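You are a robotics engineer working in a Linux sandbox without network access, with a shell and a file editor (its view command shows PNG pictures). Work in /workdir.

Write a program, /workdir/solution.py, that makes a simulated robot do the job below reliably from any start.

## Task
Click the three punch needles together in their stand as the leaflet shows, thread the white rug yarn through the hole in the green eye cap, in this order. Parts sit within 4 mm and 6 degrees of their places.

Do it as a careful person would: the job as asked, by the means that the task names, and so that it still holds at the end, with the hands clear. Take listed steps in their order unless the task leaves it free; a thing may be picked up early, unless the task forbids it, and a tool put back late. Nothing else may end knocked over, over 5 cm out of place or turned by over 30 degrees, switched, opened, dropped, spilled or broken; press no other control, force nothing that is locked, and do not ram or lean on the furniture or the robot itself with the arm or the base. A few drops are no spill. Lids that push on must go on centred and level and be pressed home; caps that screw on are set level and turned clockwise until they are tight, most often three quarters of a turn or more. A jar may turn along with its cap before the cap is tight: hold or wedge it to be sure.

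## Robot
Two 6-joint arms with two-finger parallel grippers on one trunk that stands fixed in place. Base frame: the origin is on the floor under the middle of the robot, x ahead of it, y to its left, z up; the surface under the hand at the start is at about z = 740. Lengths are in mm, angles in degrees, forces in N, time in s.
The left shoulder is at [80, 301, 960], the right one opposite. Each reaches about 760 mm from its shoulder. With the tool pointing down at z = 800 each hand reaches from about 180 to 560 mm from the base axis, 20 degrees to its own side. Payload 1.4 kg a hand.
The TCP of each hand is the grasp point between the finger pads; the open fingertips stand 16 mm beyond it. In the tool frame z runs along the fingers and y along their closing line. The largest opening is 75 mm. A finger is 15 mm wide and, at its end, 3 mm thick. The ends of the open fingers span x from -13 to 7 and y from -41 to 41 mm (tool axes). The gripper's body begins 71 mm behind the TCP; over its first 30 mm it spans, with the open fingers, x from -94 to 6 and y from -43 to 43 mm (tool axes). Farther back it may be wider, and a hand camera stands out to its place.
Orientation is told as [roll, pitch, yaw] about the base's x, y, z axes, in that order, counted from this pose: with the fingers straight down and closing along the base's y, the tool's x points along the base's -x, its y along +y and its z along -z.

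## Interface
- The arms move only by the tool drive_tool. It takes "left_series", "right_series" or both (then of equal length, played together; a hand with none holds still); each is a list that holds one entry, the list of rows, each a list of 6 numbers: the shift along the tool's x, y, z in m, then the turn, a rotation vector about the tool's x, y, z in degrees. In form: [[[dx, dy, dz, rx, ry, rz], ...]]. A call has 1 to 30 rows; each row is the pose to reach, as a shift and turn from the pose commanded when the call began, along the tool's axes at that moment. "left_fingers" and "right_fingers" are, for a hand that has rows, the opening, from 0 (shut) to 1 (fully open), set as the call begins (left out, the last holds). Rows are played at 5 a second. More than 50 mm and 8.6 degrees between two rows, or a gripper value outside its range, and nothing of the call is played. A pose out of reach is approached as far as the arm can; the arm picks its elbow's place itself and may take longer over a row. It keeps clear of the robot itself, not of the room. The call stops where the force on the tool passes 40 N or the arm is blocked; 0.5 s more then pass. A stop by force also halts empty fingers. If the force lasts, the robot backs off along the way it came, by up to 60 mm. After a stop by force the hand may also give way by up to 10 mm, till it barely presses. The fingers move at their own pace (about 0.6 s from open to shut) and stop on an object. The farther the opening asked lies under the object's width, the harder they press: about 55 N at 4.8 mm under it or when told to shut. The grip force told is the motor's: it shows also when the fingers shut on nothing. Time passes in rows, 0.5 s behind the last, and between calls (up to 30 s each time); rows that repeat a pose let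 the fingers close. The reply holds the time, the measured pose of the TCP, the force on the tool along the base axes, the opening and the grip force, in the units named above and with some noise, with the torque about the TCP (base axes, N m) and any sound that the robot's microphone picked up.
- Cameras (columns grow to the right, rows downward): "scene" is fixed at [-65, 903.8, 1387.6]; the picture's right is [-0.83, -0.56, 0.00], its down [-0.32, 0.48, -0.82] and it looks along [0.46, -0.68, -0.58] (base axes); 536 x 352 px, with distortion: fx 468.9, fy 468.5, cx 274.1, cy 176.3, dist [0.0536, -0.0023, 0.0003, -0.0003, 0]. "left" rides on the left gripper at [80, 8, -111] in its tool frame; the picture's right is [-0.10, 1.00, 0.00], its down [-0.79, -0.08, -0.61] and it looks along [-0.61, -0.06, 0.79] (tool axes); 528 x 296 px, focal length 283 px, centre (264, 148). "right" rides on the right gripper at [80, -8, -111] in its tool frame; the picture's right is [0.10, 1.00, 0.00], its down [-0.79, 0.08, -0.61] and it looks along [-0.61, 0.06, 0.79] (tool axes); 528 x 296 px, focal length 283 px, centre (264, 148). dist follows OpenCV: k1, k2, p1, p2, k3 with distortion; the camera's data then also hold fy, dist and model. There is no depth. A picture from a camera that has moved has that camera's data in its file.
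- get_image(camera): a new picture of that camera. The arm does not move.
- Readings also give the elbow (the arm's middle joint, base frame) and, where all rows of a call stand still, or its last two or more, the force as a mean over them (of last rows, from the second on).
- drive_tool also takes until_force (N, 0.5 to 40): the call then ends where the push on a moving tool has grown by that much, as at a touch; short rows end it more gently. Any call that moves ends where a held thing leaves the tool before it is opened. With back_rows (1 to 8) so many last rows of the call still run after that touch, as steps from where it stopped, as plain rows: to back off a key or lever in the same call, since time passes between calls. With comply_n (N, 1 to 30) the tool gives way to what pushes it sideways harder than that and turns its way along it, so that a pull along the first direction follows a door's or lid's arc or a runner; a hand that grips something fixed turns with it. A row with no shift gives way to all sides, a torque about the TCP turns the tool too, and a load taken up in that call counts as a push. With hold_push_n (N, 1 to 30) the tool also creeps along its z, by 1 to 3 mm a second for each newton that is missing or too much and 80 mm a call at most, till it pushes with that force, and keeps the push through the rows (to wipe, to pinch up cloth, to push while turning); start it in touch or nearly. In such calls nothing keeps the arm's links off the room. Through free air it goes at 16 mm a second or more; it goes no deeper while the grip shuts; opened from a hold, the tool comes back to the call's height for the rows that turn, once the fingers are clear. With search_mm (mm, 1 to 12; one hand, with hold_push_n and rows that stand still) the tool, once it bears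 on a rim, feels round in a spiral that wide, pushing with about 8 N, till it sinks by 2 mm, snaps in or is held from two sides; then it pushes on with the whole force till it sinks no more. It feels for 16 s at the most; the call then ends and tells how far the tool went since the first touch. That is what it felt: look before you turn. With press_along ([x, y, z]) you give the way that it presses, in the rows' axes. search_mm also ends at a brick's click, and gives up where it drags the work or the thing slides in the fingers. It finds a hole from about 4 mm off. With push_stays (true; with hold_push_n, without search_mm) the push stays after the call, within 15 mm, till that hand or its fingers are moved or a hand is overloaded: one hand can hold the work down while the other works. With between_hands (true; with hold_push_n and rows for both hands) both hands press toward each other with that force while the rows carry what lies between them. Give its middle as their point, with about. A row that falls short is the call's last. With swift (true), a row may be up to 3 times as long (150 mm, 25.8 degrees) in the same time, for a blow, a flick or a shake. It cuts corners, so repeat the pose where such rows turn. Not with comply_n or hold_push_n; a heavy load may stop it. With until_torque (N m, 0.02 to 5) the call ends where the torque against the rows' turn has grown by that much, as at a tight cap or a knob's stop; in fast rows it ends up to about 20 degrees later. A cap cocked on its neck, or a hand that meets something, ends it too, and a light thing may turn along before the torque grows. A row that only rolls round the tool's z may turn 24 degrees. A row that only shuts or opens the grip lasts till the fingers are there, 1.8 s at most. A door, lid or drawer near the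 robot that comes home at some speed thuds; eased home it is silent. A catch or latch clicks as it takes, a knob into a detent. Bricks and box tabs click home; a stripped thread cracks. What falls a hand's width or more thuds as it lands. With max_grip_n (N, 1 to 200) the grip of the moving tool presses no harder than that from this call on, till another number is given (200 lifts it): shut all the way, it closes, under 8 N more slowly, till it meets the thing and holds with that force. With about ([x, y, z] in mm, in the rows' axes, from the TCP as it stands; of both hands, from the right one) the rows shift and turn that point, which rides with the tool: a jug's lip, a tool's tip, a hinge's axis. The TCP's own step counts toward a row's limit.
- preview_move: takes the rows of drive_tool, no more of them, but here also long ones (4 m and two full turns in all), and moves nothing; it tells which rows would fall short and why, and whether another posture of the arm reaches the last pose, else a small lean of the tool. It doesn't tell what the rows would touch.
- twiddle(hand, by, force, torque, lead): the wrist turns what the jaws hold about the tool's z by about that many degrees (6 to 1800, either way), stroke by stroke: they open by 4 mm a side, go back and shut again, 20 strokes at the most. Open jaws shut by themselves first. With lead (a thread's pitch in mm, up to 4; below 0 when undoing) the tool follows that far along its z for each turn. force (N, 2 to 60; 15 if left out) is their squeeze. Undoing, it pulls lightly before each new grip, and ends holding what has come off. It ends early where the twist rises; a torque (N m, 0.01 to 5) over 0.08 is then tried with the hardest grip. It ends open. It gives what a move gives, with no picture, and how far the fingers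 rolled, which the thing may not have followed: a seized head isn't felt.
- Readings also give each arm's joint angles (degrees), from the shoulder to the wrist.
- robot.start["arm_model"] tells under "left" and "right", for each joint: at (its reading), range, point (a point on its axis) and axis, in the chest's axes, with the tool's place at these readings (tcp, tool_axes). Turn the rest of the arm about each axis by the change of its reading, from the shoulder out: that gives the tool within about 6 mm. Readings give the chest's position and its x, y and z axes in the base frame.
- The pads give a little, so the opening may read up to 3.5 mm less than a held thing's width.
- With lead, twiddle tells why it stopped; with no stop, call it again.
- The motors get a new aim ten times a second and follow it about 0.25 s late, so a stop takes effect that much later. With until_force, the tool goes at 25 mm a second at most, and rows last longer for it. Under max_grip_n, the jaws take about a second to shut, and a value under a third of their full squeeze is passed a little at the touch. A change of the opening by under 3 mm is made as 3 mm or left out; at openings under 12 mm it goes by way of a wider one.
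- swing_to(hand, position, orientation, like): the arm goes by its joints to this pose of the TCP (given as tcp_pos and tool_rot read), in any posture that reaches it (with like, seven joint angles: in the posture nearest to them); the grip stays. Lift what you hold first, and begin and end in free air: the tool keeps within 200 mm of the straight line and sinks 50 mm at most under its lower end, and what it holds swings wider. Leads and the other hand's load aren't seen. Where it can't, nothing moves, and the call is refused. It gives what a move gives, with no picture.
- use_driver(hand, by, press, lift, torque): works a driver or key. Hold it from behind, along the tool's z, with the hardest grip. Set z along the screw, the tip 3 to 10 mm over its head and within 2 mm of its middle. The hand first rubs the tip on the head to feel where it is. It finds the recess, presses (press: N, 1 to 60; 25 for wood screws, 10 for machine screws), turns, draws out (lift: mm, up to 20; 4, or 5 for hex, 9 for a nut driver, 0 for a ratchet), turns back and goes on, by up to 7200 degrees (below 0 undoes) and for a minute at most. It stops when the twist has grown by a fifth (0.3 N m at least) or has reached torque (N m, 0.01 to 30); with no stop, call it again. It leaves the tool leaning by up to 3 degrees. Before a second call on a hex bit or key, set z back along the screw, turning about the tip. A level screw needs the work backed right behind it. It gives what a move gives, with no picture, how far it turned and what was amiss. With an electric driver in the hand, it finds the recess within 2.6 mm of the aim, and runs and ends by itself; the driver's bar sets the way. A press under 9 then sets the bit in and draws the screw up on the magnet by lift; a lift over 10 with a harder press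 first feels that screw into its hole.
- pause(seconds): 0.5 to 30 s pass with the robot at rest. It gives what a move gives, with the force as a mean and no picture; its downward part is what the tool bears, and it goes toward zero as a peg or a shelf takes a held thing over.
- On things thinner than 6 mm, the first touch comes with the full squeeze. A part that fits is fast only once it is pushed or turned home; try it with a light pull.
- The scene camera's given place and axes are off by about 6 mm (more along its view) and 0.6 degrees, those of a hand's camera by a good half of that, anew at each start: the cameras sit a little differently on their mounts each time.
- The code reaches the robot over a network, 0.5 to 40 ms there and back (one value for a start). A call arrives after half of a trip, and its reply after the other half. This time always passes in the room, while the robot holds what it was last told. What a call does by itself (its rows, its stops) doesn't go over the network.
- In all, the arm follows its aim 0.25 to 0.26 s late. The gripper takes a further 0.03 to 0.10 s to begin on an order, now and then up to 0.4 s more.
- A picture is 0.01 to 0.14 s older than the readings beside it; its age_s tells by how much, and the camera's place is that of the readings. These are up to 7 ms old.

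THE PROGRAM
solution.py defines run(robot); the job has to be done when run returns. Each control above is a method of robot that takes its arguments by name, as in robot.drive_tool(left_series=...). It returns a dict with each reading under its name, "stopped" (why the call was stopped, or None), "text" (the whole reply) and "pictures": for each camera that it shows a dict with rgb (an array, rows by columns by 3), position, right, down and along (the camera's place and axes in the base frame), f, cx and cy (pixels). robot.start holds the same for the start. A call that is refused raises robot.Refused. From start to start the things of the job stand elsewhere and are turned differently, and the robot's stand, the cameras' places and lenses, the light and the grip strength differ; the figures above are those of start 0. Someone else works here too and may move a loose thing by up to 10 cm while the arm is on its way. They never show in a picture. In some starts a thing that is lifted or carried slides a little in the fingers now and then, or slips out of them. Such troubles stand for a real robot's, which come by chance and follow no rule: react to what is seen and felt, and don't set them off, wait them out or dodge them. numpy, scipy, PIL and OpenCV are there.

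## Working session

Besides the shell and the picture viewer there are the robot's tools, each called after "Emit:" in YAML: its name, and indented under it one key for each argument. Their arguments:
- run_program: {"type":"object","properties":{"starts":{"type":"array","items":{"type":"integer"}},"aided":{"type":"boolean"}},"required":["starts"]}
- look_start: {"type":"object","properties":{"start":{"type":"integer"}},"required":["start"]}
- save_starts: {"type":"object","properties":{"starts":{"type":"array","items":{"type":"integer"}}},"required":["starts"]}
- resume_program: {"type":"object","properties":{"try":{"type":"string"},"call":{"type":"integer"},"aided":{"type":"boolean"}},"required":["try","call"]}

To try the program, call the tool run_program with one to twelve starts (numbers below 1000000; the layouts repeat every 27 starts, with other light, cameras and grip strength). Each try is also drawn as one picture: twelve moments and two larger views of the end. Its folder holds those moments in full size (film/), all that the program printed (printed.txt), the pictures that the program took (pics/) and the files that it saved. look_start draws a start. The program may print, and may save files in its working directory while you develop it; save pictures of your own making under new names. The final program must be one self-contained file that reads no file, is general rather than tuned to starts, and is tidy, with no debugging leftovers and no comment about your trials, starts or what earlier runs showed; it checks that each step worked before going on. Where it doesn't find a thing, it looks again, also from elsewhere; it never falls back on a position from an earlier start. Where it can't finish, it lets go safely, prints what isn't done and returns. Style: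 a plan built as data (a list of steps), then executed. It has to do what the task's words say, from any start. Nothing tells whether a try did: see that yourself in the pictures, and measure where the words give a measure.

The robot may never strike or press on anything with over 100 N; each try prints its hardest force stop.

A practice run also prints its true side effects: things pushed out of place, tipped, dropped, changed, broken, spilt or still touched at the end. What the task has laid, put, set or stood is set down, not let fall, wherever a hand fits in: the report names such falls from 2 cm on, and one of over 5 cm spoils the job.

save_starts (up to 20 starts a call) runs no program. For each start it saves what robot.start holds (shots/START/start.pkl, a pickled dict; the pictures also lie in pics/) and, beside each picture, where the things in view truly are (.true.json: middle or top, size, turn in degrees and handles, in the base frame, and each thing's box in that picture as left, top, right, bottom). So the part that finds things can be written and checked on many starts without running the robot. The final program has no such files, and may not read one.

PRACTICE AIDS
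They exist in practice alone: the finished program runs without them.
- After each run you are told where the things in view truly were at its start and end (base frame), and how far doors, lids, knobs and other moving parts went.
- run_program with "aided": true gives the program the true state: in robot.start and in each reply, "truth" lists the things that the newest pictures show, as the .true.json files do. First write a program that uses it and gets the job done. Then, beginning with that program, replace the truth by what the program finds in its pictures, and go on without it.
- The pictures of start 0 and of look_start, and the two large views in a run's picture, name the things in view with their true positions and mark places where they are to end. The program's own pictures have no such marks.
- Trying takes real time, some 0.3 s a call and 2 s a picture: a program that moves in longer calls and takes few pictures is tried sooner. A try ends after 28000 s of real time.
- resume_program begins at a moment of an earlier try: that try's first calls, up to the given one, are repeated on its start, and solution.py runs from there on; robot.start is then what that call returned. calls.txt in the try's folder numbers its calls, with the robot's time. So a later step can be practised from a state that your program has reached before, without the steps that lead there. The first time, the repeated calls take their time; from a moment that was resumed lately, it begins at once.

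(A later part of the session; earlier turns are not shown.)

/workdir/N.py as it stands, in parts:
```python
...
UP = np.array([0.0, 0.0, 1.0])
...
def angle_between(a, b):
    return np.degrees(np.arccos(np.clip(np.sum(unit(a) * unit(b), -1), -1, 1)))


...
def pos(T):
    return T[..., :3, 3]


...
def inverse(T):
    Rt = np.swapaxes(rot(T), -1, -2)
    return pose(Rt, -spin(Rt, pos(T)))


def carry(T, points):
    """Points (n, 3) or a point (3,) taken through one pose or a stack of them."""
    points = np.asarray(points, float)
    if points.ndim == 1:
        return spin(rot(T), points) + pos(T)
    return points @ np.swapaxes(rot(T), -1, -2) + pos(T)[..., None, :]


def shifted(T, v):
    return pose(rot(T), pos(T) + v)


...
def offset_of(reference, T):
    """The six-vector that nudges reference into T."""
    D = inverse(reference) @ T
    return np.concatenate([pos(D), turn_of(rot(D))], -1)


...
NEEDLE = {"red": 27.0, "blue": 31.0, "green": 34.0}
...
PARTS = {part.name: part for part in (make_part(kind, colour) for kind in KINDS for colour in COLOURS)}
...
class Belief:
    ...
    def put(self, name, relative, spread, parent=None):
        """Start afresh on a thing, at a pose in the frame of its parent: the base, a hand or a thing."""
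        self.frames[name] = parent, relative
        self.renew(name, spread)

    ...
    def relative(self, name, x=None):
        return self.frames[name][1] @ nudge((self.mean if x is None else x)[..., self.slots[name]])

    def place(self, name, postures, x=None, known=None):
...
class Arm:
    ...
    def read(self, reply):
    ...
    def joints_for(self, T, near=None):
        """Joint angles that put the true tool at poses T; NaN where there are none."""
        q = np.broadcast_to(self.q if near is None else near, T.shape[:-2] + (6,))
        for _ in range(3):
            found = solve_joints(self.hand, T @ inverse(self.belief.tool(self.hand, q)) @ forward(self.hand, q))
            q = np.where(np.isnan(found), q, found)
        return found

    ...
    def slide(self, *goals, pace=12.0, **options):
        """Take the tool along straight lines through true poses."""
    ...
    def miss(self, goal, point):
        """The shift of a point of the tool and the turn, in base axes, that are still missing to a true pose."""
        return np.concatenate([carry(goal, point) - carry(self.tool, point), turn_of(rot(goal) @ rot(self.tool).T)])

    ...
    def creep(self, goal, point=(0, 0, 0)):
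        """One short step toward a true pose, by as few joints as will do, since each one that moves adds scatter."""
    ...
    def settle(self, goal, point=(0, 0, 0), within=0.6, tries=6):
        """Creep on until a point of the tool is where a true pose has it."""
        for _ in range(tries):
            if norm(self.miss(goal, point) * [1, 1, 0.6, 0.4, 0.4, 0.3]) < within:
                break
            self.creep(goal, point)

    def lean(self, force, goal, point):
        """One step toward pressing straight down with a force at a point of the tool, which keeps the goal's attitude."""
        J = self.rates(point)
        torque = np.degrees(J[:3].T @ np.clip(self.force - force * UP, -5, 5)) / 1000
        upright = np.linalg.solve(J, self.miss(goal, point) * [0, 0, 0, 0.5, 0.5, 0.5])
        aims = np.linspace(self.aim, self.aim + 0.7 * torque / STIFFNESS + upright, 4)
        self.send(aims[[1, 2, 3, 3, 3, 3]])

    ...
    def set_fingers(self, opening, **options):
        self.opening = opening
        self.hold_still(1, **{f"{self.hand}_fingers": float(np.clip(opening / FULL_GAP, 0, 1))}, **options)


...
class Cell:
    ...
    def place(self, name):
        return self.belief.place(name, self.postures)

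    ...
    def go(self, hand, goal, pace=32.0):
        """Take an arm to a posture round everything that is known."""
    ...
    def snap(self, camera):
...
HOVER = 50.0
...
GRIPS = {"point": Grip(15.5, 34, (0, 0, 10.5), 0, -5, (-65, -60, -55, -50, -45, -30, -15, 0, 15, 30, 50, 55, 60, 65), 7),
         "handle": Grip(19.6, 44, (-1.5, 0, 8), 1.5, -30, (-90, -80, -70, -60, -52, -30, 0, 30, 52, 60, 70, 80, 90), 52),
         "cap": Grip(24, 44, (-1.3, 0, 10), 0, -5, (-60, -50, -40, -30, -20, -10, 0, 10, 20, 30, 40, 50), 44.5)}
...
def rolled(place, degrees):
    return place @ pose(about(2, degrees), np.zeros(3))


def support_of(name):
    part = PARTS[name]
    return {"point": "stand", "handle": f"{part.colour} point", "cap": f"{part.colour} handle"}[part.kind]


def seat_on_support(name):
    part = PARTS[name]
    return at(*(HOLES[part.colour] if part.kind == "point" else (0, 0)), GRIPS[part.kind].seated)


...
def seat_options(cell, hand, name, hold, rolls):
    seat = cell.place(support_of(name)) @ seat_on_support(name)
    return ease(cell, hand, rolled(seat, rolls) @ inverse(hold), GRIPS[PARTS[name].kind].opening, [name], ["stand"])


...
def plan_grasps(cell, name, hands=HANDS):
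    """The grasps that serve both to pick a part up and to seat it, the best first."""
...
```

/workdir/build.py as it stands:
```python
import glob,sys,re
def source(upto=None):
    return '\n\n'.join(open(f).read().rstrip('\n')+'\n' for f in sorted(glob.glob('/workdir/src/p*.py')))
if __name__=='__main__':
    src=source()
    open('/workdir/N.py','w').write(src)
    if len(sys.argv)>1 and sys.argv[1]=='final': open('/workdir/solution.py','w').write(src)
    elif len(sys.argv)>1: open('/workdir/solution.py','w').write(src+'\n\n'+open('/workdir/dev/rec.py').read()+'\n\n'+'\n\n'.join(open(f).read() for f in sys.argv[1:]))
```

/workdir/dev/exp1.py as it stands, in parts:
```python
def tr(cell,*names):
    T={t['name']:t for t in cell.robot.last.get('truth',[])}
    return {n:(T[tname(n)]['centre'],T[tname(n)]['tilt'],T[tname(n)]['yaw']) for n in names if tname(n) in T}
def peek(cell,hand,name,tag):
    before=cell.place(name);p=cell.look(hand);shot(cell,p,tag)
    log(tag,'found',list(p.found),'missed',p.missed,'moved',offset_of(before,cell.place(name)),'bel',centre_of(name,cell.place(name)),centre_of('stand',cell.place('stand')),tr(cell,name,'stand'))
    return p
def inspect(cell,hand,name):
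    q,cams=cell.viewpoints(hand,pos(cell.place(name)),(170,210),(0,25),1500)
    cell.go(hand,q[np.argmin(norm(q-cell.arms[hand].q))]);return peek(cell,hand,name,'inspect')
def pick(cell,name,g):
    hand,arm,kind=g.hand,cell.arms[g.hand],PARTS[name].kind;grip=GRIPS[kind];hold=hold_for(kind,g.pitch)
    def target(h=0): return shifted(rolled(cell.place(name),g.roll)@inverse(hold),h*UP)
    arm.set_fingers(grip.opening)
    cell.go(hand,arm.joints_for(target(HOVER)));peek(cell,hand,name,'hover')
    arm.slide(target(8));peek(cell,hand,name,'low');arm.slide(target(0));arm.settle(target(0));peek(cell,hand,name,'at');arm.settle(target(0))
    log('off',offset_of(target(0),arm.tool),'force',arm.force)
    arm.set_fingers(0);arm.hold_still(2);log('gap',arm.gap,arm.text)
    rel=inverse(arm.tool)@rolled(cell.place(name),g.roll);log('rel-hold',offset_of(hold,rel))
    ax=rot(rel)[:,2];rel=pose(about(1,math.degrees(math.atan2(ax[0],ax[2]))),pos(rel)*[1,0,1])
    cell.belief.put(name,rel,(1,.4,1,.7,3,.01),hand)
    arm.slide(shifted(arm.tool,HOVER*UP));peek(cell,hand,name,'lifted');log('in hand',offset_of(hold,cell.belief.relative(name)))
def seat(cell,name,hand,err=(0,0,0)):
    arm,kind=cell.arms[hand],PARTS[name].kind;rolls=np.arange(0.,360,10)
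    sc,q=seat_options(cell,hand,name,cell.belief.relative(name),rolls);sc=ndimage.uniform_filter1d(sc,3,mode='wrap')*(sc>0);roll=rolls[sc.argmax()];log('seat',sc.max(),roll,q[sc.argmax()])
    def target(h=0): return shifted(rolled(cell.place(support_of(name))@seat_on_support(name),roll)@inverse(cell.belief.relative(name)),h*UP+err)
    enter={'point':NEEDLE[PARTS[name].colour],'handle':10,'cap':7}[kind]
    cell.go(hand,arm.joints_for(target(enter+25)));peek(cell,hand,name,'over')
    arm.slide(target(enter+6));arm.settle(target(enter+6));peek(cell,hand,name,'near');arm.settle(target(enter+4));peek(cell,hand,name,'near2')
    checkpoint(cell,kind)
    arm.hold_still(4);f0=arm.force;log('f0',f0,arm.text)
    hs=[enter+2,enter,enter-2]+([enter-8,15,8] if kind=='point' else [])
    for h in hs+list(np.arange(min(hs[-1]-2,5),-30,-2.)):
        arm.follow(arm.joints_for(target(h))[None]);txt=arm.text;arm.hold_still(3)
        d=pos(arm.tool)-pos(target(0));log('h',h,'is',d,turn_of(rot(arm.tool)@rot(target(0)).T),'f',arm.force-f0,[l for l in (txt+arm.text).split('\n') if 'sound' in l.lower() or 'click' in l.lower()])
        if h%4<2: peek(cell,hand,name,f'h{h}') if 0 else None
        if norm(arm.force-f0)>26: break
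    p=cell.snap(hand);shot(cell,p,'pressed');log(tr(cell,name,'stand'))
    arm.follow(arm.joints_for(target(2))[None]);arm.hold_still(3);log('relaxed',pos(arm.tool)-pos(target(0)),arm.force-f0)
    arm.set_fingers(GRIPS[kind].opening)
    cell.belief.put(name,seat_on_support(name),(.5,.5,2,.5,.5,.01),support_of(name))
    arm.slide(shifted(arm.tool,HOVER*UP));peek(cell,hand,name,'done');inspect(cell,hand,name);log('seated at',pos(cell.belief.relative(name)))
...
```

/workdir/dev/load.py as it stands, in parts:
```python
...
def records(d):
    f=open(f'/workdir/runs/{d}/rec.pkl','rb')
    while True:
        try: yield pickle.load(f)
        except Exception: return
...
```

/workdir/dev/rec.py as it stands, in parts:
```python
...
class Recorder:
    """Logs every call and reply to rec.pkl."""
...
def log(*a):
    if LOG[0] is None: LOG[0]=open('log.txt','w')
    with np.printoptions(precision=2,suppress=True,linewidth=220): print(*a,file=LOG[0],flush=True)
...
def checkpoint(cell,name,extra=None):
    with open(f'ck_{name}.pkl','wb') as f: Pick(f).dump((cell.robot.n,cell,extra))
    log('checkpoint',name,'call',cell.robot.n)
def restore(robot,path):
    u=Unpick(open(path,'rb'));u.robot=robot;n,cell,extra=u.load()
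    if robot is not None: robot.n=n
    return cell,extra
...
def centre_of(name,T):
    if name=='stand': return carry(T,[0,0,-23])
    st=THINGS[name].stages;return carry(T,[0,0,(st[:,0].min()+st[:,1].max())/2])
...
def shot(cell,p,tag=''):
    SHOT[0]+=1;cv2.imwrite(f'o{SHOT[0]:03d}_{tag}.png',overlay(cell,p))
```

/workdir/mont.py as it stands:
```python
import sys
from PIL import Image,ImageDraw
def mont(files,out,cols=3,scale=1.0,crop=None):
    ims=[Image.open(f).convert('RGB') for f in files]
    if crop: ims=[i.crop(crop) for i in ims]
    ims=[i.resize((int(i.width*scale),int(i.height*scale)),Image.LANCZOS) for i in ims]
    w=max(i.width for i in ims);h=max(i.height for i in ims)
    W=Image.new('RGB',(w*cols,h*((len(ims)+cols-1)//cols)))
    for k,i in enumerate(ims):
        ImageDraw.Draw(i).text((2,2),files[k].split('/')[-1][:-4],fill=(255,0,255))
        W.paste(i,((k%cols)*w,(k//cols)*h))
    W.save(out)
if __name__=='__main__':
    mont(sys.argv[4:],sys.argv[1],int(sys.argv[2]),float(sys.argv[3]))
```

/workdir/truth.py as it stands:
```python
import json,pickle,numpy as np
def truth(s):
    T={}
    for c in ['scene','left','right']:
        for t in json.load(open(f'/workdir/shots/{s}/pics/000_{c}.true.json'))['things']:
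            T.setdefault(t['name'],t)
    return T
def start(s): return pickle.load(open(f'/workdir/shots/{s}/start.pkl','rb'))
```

```bash
cd /workdir && cat runs/017*/log.txt | cut -c1-200
```

```text
-52 r1 lateral rms [0.85 0.58 0.59 1.09] z [0.89 0.97 0.87 0.71] rot [0.63 0.75 0.67 0.71]
-52 r5 lateral rms [0.75 0.79 0.88 1.2 ] z [1.4  1.48 1.28 1.18] rot [0.82 0.79 0.79 0.72]
-52 r5d lateral rms [1.23 1.49 1.85 1.62] z [1.5  0.95 1.76 1.89] rot [0.47 0.55 0.49 0.63]
-52 r5dg lateral rms [1.7  1.21 1.57 1.24] z [1.73 1.65 1.3  0.87] rot [0.52 0.57 0.59 0.56]
-52 r10g lateral rms [1.32 1.34 0.78 0.86] z [1.59 0.87 0.72 0.67] rot [0.6  0.69 0.7  0.67]
-52 dith lateral rms [1.97 1.3  0.96 0.82] z [2.82 1.43 0.97 0.76] rot [0.46 0.33 0.16 0.21]
10 r1 lateral rms [1.25 2.02 0.96 0.96] z [1.39 1.41 1.31 1.28] rot [1.12 1.23 1.2  1.21]
10 r5 lateral rms [1.04 1.67 1.11 1.07] z [1.36 1.68 1.16 1.11] rot [0.99 0.98 1.06 0.99]
10 r5d lateral rms [1.95 2.02 1.38 2.01] z [2.   1.72 1.76 1.81] rot [0.86 0.63 0.45 0.45]
10 r5dg lateral rms [1.65 1.61 1.47 0.78] z [2.09 1.47 1.61 0.89] rot [0.78 0.72 0.72 0.65]
10 r10g lateral rms [1.33 1.1  1.18 0.93] z [1.13 1.29 1.79 1.33] rot [0.88 0.92 1.13 1.12]
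10 dith lateral rms [1.95 1.45 1.29 1.62] z [3.24 2.08 1.66 2.22] rot [0.35 0.34 0.31 0.41]
```

```bash
cd /workdir && python3 - <<'E'
s=open('dev/exp1.py').read()
a=s.index('def seat(');
s=s[:a].replace("log('gap',arm.gap,arm.text)","log('gap',arm.gap)").replace("arm.slide(target(0));arm.settle(target(0));peek(cell,hand,name,'at');arm.settle(target(0))","arm.slide(target(1),free=False);peek(cell,hand,name,'at');arm.settle(target(0),grip.pad,1.0)")+'''
def extra(arm): return [l for l in arm.text.split('\\n') if not any(l.startswith(p) for p in ('left_','right_','time','chest','left joints','right joints'))]
def seat(cell,name,hand,err=(0,0,0)):
    arm,kind=cell.arms[hand],PARTS[name].kind;rolls=np.arange(0.,360,10)
    sc,q=seat_options(cell,hand,name,cell.belief.relative(name),rolls);sc=ndimage.uniform_filter1d(sc,3,mode='wrap')*(sc>0);roll=rolls[sc.argmax()];log('seat',sc.max(),roll,q[sc.argmax()])
    def target(h=0): return shifted(rolled(cell.place(support_of(name))@seat_on_support(name),roll)@inverse(cell.belief.relative(name)),h*UP+err)
    def mouth(): return carry(cell.belief.relative(name),[0,0,PARTS[name].stages[0,0]])
    def state(tag): log(tag,'is',-arm.miss(target(0),mouth()),'f',arm.force,'lead',arm.aim-arm.motor,extra(arm))
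    enter={'point':NEEDLE[PARTS[name].colour],'handle':10,'cap':7}[kind]
    cell.go(hand,arm.joints_for(target(enter+25)));peek(cell,hand,name,'over')
    arm.slide(target(enter+7));peek(cell,hand,name,'near');arm.settle(target(enter+4),mouth(),.8);peek(cell,hand,name,'near2');arm.settle(target(enter+4),mouth(),.8);state('hover')
    checkpoint(cell,kind,(name,hand,roll))
    if kind=='point':
        arm.slide(target(5),free=False,pace=6);state('down')
    else:
      for k in range(14):
        h=-arm.miss(target(0),mouth())[2];arm.creep(target(h-2),mouth());state('creep')
        if arm.force[2]>5: break
      for F in (5,5,8,8,11,11,14,14,18,18,22,22,26,26,10,5,2,0):
        arm.lean(F,target(0),mouth());state(f'lean{F}')
        if F in (8,18,26): p=cell.snap(hand);shot(cell,p,'pressed');log(tr(cell,name,support_of(name),'stand'))
    arm.set_fingers(GRIPS[kind].opening);state('open')
    cell.belief.put(name,seat_on_support(name),(.5,.5,2,.5,.5,.01),support_of(name))
    arm.slide(shifted(arm.tool,HOVER*UP));peek(cell,hand,name,'done');inspect(cell,hand,name);log('seated at',pos(cell.belief.relative(name)))
def run(robot):
    robot=Recorder(robot);cell,_=restore(robot,'/workdir/runs/013_start0/ck_survey.pkl')
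    try:
        for name in ('blue point','blue handle','blue cap'):
            log('=====',name);inspect(cell,'left',name);G=plan_grasps(cell,name);log(G[:1]);pick(cell,name,G[0]);seat(cell,name,G[0].hand)
    except Exception: log(traceback.format_exc());print(traceback.format_exc()[-300:])
'''
s=s.replace("""log(tag,'found',list(p.found),'missed',p.missed,'moved',offset_of(before,cell.place(name)),'bel',centre_of(name,cell.place(name)),centre_of('stand',cell.place('stand')),tr(cell,name,'stand'))""",
"""T=tr(cell,name,'stand');off=centre_of('stand',cell.place('stand'))-[514,172,763]
    log(tag,len(p.found),name in p.found,'missed',p.missed,'moved',offset_of(before,cell.place(name)),'bel',centre_of(name,cell.place(name))-off,round(float(angle_between(cell.place(name)[:3,2],UP))),T.get(name))""")
open('dev/exp2.py','w').write(s)
E
python3 build.py dev/exp2.py
```

```text
(no output)
```

Emit:
resume_program:
  try: "013_start0"
  call: 36
  aided: true

```text
start 0: the program ran to its end; ended at 189 s after 93 calls; force stops 0; side effects: pn handle10 is still touched; picture: runs/018_start0/film.png
truly, at the start (base frame, mm): needle stand middle [514.0, 172.0, 763.0], turned 98.0 degrees; red needle point middle [482.0, 600.0, 748.0], turned 48.0 degrees; blue needle point middle [371.0, 197.0, 748.0], turned 162.0 degrees; green needle point middle [413.0, 464.0, 748.0], turned -56.0 degrees; red needle handle middle [436.0, 133.0, 753.0], turned -32.0 degrees; red eye cap middle [311.0, 30.0, 753.0], turned -177.0 degrees; blue needle handle middle [297.0, 190.0, 753.0], turned -122.0 degrees; blue eye cap middle [423.0, 223.0, 753.0], turned -4.0 degrees; green needle handle middle [354.0, 250.0, 753.0], turned 129.0 degrees; green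 eye cap middle [253.0, 440.0, 753.0], turned 20.0 degrees; white rug yarn middle [523.0, -133.0, 743.0]; point block middle [481.0, 405.0, 760.0], turned -90.0 degrees; handle rest middle [431.0, -50.0, 750.0], turned -90.0 degrees; needle leaflet middle [709.0, 259.0, 873.0], turned -94.0 degrees; rug wool skein middle [610.0, -134.0, 775.0], turned -60.0 degrees
truly, at the end (base frame, mm): needle stand middle [514.0, 172.0, 763.0], turned 98.0 degrees; red needle point middle [482.0, 600.0, 748.0], turned 48.0 degrees; blue needle point middle [506.0, 170.0, 786.0], turned 130.0 degrees; green needle point middle [413.0, 464.0, 748.0], turned -56.0 degrees; red needle handle middle [436.0, 133.0, 753.0], turned -32.0 degrees; red eye cap middle [311.0, 30.0, 753.0], turned -177.0 degrees; blue needle handle middle [507.0, 168.0, 848.0], turned -140.0 degrees; blue eye cap middle [423.0, 223.0, 753.0], turned -4.0 degrees; green needle handle middle [354.0, 250.0, 753.0], turned 129.0 degrees; green eye cap middle [253.0, 440.0, 753.0], turned 20.0 degrees; white rug yarn middle [523.0, -133.0, 743.0]; needle leaflet middle [709.0, 259.0, 873.0], turned -94.0 degrees; point block middle [481.0, 405.0, 760.0], turned -90.0 degrees; handle rest middle [431.0, -50.0, 750.0], turned -90.0 degrees; rug wool skein middle [610.0, -134.0, 775.0], turned -60.0 degrees
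^^^^^^^^^^^^^^^^^^^
  File "solution.py", line 902, in send
    raise Trouble(f"the {self.hand} arm stopped short: {(reply['stopped'] or 'out of reach')[:90]}")
<run_path>.Trouble: the left arm stopped short: stopped in row 6 (left hand): the arm was blocked; the commanded pose is now the measured
```

```bash
cd /workdir && cat runs/018*/log.txt | cut -c1-220
```

```text
===== blue point
inspect 4 True missed [] moved [-0.01  0.08 -0.41  0.23 -0.02 -0.  ] bel [370.69 198.22 748.56] 90 ([371.0, 197.0, 748.0], 90, 162.0)
[Grasp(hand='left', pitch=-50, roll=np.float64(90.0), score=np.float64(0.3918716367609366))]
hover 6 True missed ['red cap'] moved [-0.33 -0.24  1.23 -0.19  0.14  0.  ] bel [370.82 198.2  748.12] 90 ([371.0, 197.0, 748.0], 90, 162.0)
low 5 True missed ['stand', 'blue cap'] moved [ 0.27 -0.06  0.46 -0.02  0.07  0.  ] bel [370.76 198.08 748.07] 90 ([371.0, 197.0, 748.0], 90, 162.0)
at 5 True missed ['stand', 'blue cap'] moved [ 0.03 -0.01  0.13  0.09 -0.03 -0.  ] bel [370.76 198.09 748.09] 90 ([371.0, 197.0, 748.0], 90, 162.0)
off [-0.61  0.51 -0.46  0.25 -0.09 -0.05] force [-1.4 -0.4  0.6]
gap 14.4
rel-hold [-0.64 -0.44  0.19  0.13  0.09 -0.23]
lifted 6 True missed ['red cap'] moved [-0.02 -1.21  0.22  0.03 -1.25  0.16] bel [371.09 198.53 797.42] 91 ([371.0, 198.0, 797.0], 90, 162.0)
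in hand [-0.91 -0.15  0.44  0.17 -1.27 -0.  ]
seat 0.290962849412927 120.0 [  37.73   36.88  110.56   12.63  138.84 -113.28]
over 3 False missed ['blue point'] moved [-0.28 -1.77  0.33 -0.1  -0.08  0.01] bel [504.69 173.05 836.38] 1 ([505.0, 173.0, 836.0], 0, 131.0)
near 3 False missed ['blue point'] moved [ 0.29 -1.7  -0.21 -0.12 -0.04  0.12] bel [501.91 172.85 816.27] 1 ([502.0, 173.0, 816.0], 1, 131.0)
near2 3 False missed ['blue point'] moved [ 0.27 -1.47 -0.19 -0.15 -0.07  0.01] bel [504.75 171.66 816.91] 1 ([505.0, 171.0, 817.0], 1, 131.0)
hover is [ 1.75 -2.17 35.67 -0.13 -1.08 -0.18] f [-1.9  0.8  0.2] lead [ 0.14  0.63  0.15  0.19 -0.24 -0.3 ] []
checkpoint point call 68
down is [ 1.36 -1.6   6.76  0.07 -0.43  0.07] f [-3.1  0.9  1.5] lead [-0.42  0.77 -0.06 -0.66 -0.76  0.16] []
open is [ 1.66 -1.79  5.77 -0.35 -0.39  0.1 ] f [-1.91  0.96  1.4 ] lead [-0.31  0.82 -0.18 -0.37 -0.39  0.13] []
done 2 False missed ['blue point'] moved [-0.01  0.02  0.    0.   -0.   -0.  ] bel [506.07 170.93 782.5 ] 0 ([506.0, 170.0, 782.0], 0, 131.0)
inspect 4 False missed ['blue point'] moved [-0.02  0.01  0.   -0.   -0.   -0.  ] bel [506.07 170.93 782.5 ] 0 ([506.0, 170.0, 782.0], 0, 131.0)
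seated at [0. 8. 7.]
===== blue handle
inspect 2 True missed [] moved [-0.02 -0.    0.01  0.   -0.05  0.  ] bel [296.91 189.85 753.33] 93 ([297.0, 190.0, 753.0], 93, -122.0)
[Grasp(hand='left', pitch=70, roll=np.float64(270.0), score=np.float64(1.199526536455334))]
hover 2 True missed [] moved [ 0.07  0.05 -0.2   0.01 -0.1   0.  ] bel [296.99 189.97 753.38] 93 ([297.0, 190.0, 753.0], 93, -122.0)
low 3 True missed [] moved [-0.03 -0.01 -0.04  0.09 -0.13  0.  ] bel [296.96 190.   753.37] 93 ([297.0, 190.0, 753.0], 93, -122.0)
at 3 True missed [] moved [-0.   -0.01 -0.02  0.02  0.03 -0.  ] bel [296.98 190.05 753.37] 93 ([297.0, 190.0, 753.0], 93, -122.0)
off [-0.4  -0.02 -0.44 -0.13  0.49 -0.23] force [-0.9  2.5  0.4]
gap 19.5
rel-hold [ 0.3  -0.02 -0.44  0.18 -0.49 -0.22]
lifted 2 True missed ['red cap', 'blue cap'] moved [-0.15 -0.57  0.37  0.64 -0.29 -0.07] bel [300.33 188.46 802.36] 92 ([300.0, 188.0, 803.0], 92, -123.0)
in hand [-0.25 -0.06  0.24  0.7  -0.79  0.  ]
seat 1.0 220.0 [  5.56  15.16 135.01 -38.11  55.92 -15.06]
over 1 True missed [] moved [ 0.21 -0.6   0.82  0.03 -0.13 -0.06] bel [505.2  170.1  880.01] 1 ([505.0, 170.0, 881.0], 0, -139.0)
near 1 True missed [] moved [-0.34 -0.66  0.63 -0.05  0.16 -0.05] bel [505.48 170.91 861.04] 1 ([506.0, 171.0, 862.0], 1, -139.0)
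near2 2 True missed [] moved [ 0.   -0.4   0.65  0.06  0.07 -0.02] bel [505.04 170.82 860.15] 1 ([506.0, 171.0, 860.0], 1, -140.0)
hover is [ 0.05 -0.1  12.79 -0.29  0.01  0.41] f [-3.3  0.4  1.5] lead [-0.28  0.57  0.04  0.74  0.27  0.01] []
checkpoint handle call 104
creep is [-0.31  1.49 10.75  0.07  0.1   0.38] f [ 0.1 -0.6 -0.4] lead [-0.15  0.62 -0.01  0.5   0.35 -0.19] []
creep is [ 0.95  1.05  9.28 -0.01 -0.29  0.27] f [-1.2 -0.8  3.2] lead [-0.23  0.7  -0.06 -0.34 -0.77 -0.24] []
creep is [ 0.55  0.46  8.19 -0.09 -0.17  0.08] f [-3.6  0.4 -0.9] lead [-0.3   0.72  0.03 -0.25 -0.89 -0.2 ] []
creep is [-0.43 -0.72  7.98 -0.28 -0.07 -0.29] f [-1.3 -0.3  0.4] lead [-0.2   0.9  -0.03 -0.32 -0.47  0.55] []
creep is [-0.3  -0.01  6.61  0.14 -0.25 -0.49] f [-2.2 -0.4  0.7] lead [-0.23  0.95 -0.02 -0.28 -0.53 -0.48] []
creep is [-1.71  0.02  2.73  0.16  0.22 -0.53] f [-2.2 -0.4  1.3] lead [-0.18  0.88 -0.07 -0.65 -0.42 -0.52] []
creep is [-0.95 -0.14 -0.54  0.28 -0.05 -0.77] f [-1.2  0.5  3.1] lead [-0.2   0.82 -0.03 -0.93 -0.27 -0.2 ] []
creep is [ 1.32 -0.54 -0.16 -0.21 -0.41 -0.38] f [-0.5  1.   2.8] lead [-0.11  0.95 -0.03 -0.53  0.61  0.36] []
creep is [ 1.13  0.03 -0.8  -0.11 -0.27 -0.21] f [-3.4 -0.5  1.6] lead [-0.15  1.04 -0.07  0.88  0.42 -0.71] []
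creep is [ 1.2   0.03 -0.8  -0.11 -0.24 -0.21] f [-3.4 -0.3  3.3] lead [-0.14  0.99  0.01  1.25  0.53 -0.71] []
creep is [ 1.04  0.   -0.8  -0.16 -0.2  -0.27] f [-1.6  0.3  1.9] lead [-0.07  0.96  0.02  1.67  0.69 -0.72] []
creep is [ 0.82  0.07 -1.1  -0.12 -0.12 -0.28] f [-3.2  0.2  2.7] lead [-0.17  0.98  0.04  1.96  0.58 -0.66] []
creep is [ 0.77  0.08 -1.14 -0.12 -0.11 -0.28] f [-1.9 -0.2  4.1] lead [-0.15  1.28 -0.01  2.01  0.6  -0.68] []
creep is [ 0.99  0.05 -1.18 -0.13 -0.23 -0.28] f [-4.  -0.1  3.3] lead [-0.14  1.47 -0.06  2.3   0.62 -0.67] []
lean5 is [ 0.42 -0.33 -2.09 -0.18 -0.13 -0.42] f [0.09 0.95 6.68] lead [-0.05  1.94  0.99  5.26 -0.22  0.13] []
lean5 is [ 0.37 -0.33 -2.14 -0.18 -0.11 -0.42] f [-1.19 -0.07  4.31] lead [ 0.02  1.56  0.74  4.42  0.47 -0.02] []
lean8 is [ 0.06 -0.51 -2.43 -0.21 -0.04 -0.48] f [ 0.16 -0.29  7.01] lead [0.14 2.28 1.64 6.9  0.88 0.31] []
{'blue handle': ([507.0, 170.0, 846.0], 0, -140.0), 'blue point': ([506.0, 170.0, 782.0], 0, 131.0), 'stand': ([514.0, 172.0, 763.0], 0, 98.0)}
lean8 is [-0.46 -0.91 -2.8  -0.21 -0.   -0.41] f [1.5  0.6  6.59] lead [0.19 2.42 1.74 7.47 0.98 0.27] []
{'blue handle': ([507.0, 170.0, 846.0], 0, -140.0), 'blue point': ([506.0, 170.0, 782.0], 0, 131.0), 'stand': ([514.0, 172.0, 763.0], 0, 98.0)}
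lean11 is [-0.91 -0.72 -3.9  -0.09  0.02 -0.37] f [ 0.55 -0.11  9.02] lead [0.19 3.14 2.23 9.06 2.73 0.02] []
lean11 is [-1.32 -0.42 -4.5  -0.1   0.04 -0.23] f [-0.54  0.37 10.85] lead [ 0.23  3.45  2.36  9.99  3.25 -0.08] []
lean14 is [-2.39  0.53 -5.91 -0.01  0.1   0.08] f [ 1.09  0.32 11.79] lead [ 0.13  4.12  2.69 12.23  3.53 -0.08] []
lean14 is [-2.08  1.02 -6.33 -0.02  0.12  0.34] f [-1.   -0.04 13.63] lead [ 0.01  4.48  2.82 13.    4.09 -0.56] []
Traceback (most recent call last):
  File "solution.py", line 1754, in run
    log('=====',name);inspect(cell,'left',name);G=plan_grasps(cell,name);log(G[:1]);pick(cell,name,G[0]);seat(cell,name,G[0].hand)
                                                                                                         ~~~~^^^^^^^^^^^^^^^^^^^^^
  File "solution.py", line 1745, in seat
    arm.lean(F,target(0),mouth());state(f'lean{F}')
    ~~~~~~~~^^^^^^^^^^^^^^^^^^^^^
  File "solution.py", line 987, in lean
    self.send(aims[[1, 2, 3, 3, 3, 3]])
    ~~~~~~~~~^^^^^^^^^^^^^^^^^^^^^^^^^^
  File "solution.py", line 902, in send
    raise Trouble(f"the {self.hand} arm stopped short: {(reply['stopped'] or 'out of reach')[:90]}")
<run_path>.Trouble: the left arm stopped short: stopped in row 6 (left hand): the arm was blocked; the commanded pose is now the measured 
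```

```bash
cd /workdir && cat > /tmp/a.py <<'E'
import sys;sys.path.insert(0,'/workdir/dev')
from load import *
R=list(records('018_start0'))
for n,kw,r in R[-1:]: print(r['stopped'],[l for l in r['text'].split('\n') if not any(l.startswith(p) for p in ('right_','chest','left joints','right joints'))],list(r))
E
python3 /tmp/a.py; cd runs/018_start0; ls o*; python3 ../../mont.py ../../v/m.png 2 0.75 o007* o010* o016* o018* o019* o020*
```

```text
stopped in row 6 (left hand): the arm was blocked; the commanded pose is now the measured one ['time: 188.7', 'left_tcp_pos: [498.5, 171.5, 861.4]', 'left_tool_rot: [9.3, -73.1, -51.6]', 'left_ft_force: [-0.9, 0.1, 1.4]', 'left_mean force: [-0.52, -0.44, 16.51]', 'left_ft_torque: [-0.05, -0.12, -0.04]', 'left_finger_gap: 19.1', 'left_grasp_force: 54.7', 'left_joint angles: [5.6, 26.2, 0.0, 138.2, -54.0, 55.4, -14.7]', 'left_elbow: [195.8, 286.7, 1197.1]', 'heard: snap', 'stops so far: 1', 'stopped in row 6 (left hand): the arm was blocked; the commanded pose is now the measured one'] ['stopped', 'text', 'time', 'left_tcp_pos', 'left_tool_rot', 'left_ft_force', 'left_mean force', 'left_ft_torque', 'left_finger_gap', 'left_grasp_force', 'left_joint angles', 'left_elbow', 'right_tcp_pos', 'right_tool_rot', 'right_ft_force', 'right_mean force', 'right_ft_torque', 'right_finger_gap', 'right_grasp_force', 'right_joint angles', 'right_elbow', "left joints allow a turn about the tool's z of", 'chest position', 'chest axes', 'heard', 'stops so far', 'stopped in row 6 (left hand)', 'truth', 'pictures']
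o001_inspect.png
o002_hover.png
o003_low.png
o004_at.png
o005_lifted.png
o006_over.png
o007_near.png
o008_near2.png
o009_done.png
o010_inspect.png
o011_inspect.png
o012_hover.png
o013_low.png
o014_at.png
o015_lifted.png
o016_over.png
o017_near.png
o018_near2.png
o019_pressed.png
o020_pressed.png
```

View /workdir/v/m.png

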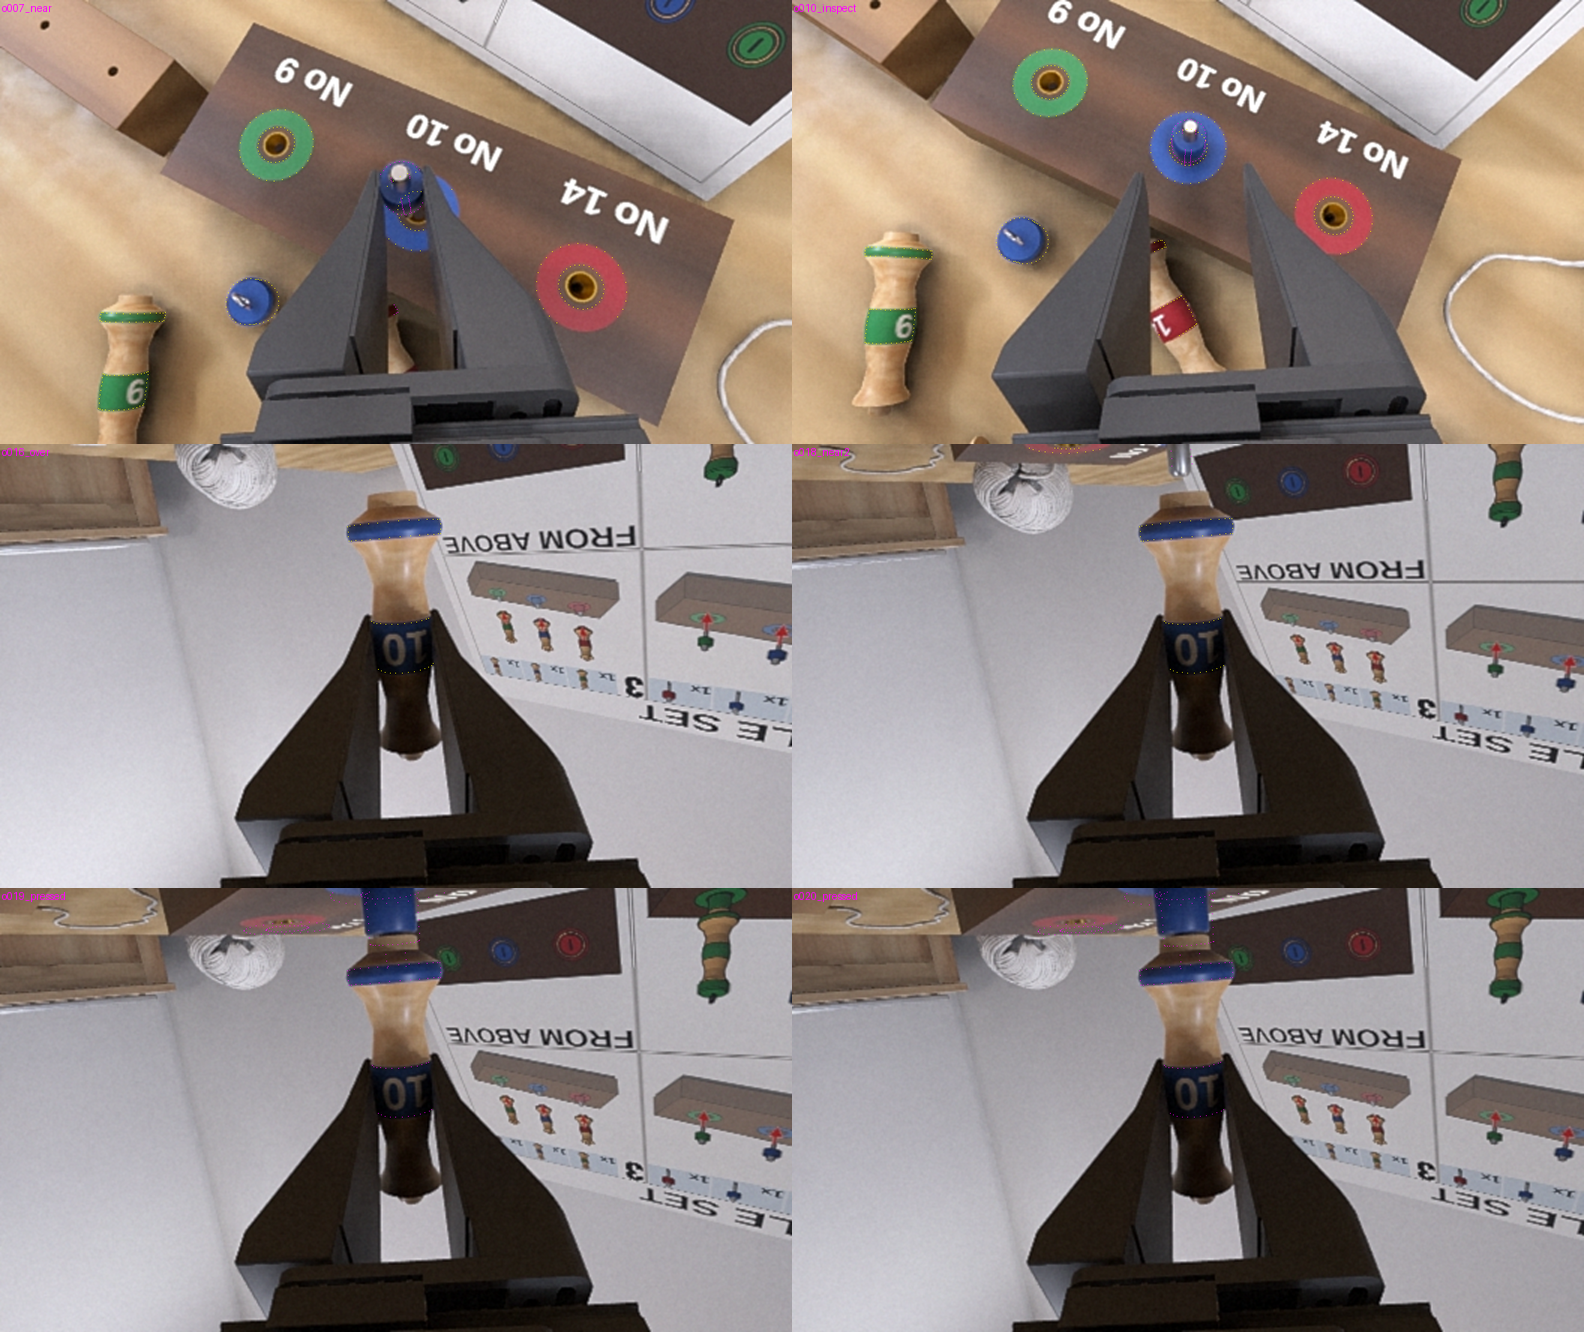

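```bash
cd /workdir && ls && wc -l src/*.py dev/*.py
```

```text
N.py
__pycache__
build.py
cal2_0.pkl
cal2_18.pkl
cal2_22.pkl
cal2_5.pkl
cal2_6.pkl
cal2_9.pkl
cal_0.pkl
cal_18.pkl
cal_22.pkl
cal_5.pkl
cal_6.pkl
cal_9.pkl
dev
kin.py
kin0.py
mont.py
pics
plot.py
runs
shots
solution.py
src
start0
t1.py
truth.py
v
    13 src/p0_head.py
   207 src/p1_geom.py
   117 src/p2_room.py
   299 src/p3_sight.py
    72 src/p4_things.py
   113 src/p5_belief.py
   161 src/p6_arm.py
   180 src/p7_cell.py
   154 src/p8_a_furniture.py
   221 src/p8_survey.py
    98 src/p9_grasps.py
    20 dev/band.py
    25 dev/body.py
    38 dev/cal1.py
    56 dev/cal2.py
    23 dev/cal3.py
    58 dev/cal4.py
    21 dev/cal5.py
    41 dev/cal6.py
    50 dev/cal7.py
    56 dev/calib.py
    49 dev/exp1.py
    53 dev/exp2.py
    20 dev/fine.py
    17 dev/fine2.py
    18 dev/fine3.py
    34 dev/fine4.py
    28 dev/load.py
    26 dev/push.py
    43 dev/rec.py
    18 dev/stiff.py
    14 dev/stiff2.py
     5 dev/survey.py
    11 dev/t_aim.py
    17 dev/t_body.py
    15 dev/t_find.py
    24 dev/t_furn.py
    18 dev/t_plan.py
  2433 total
```

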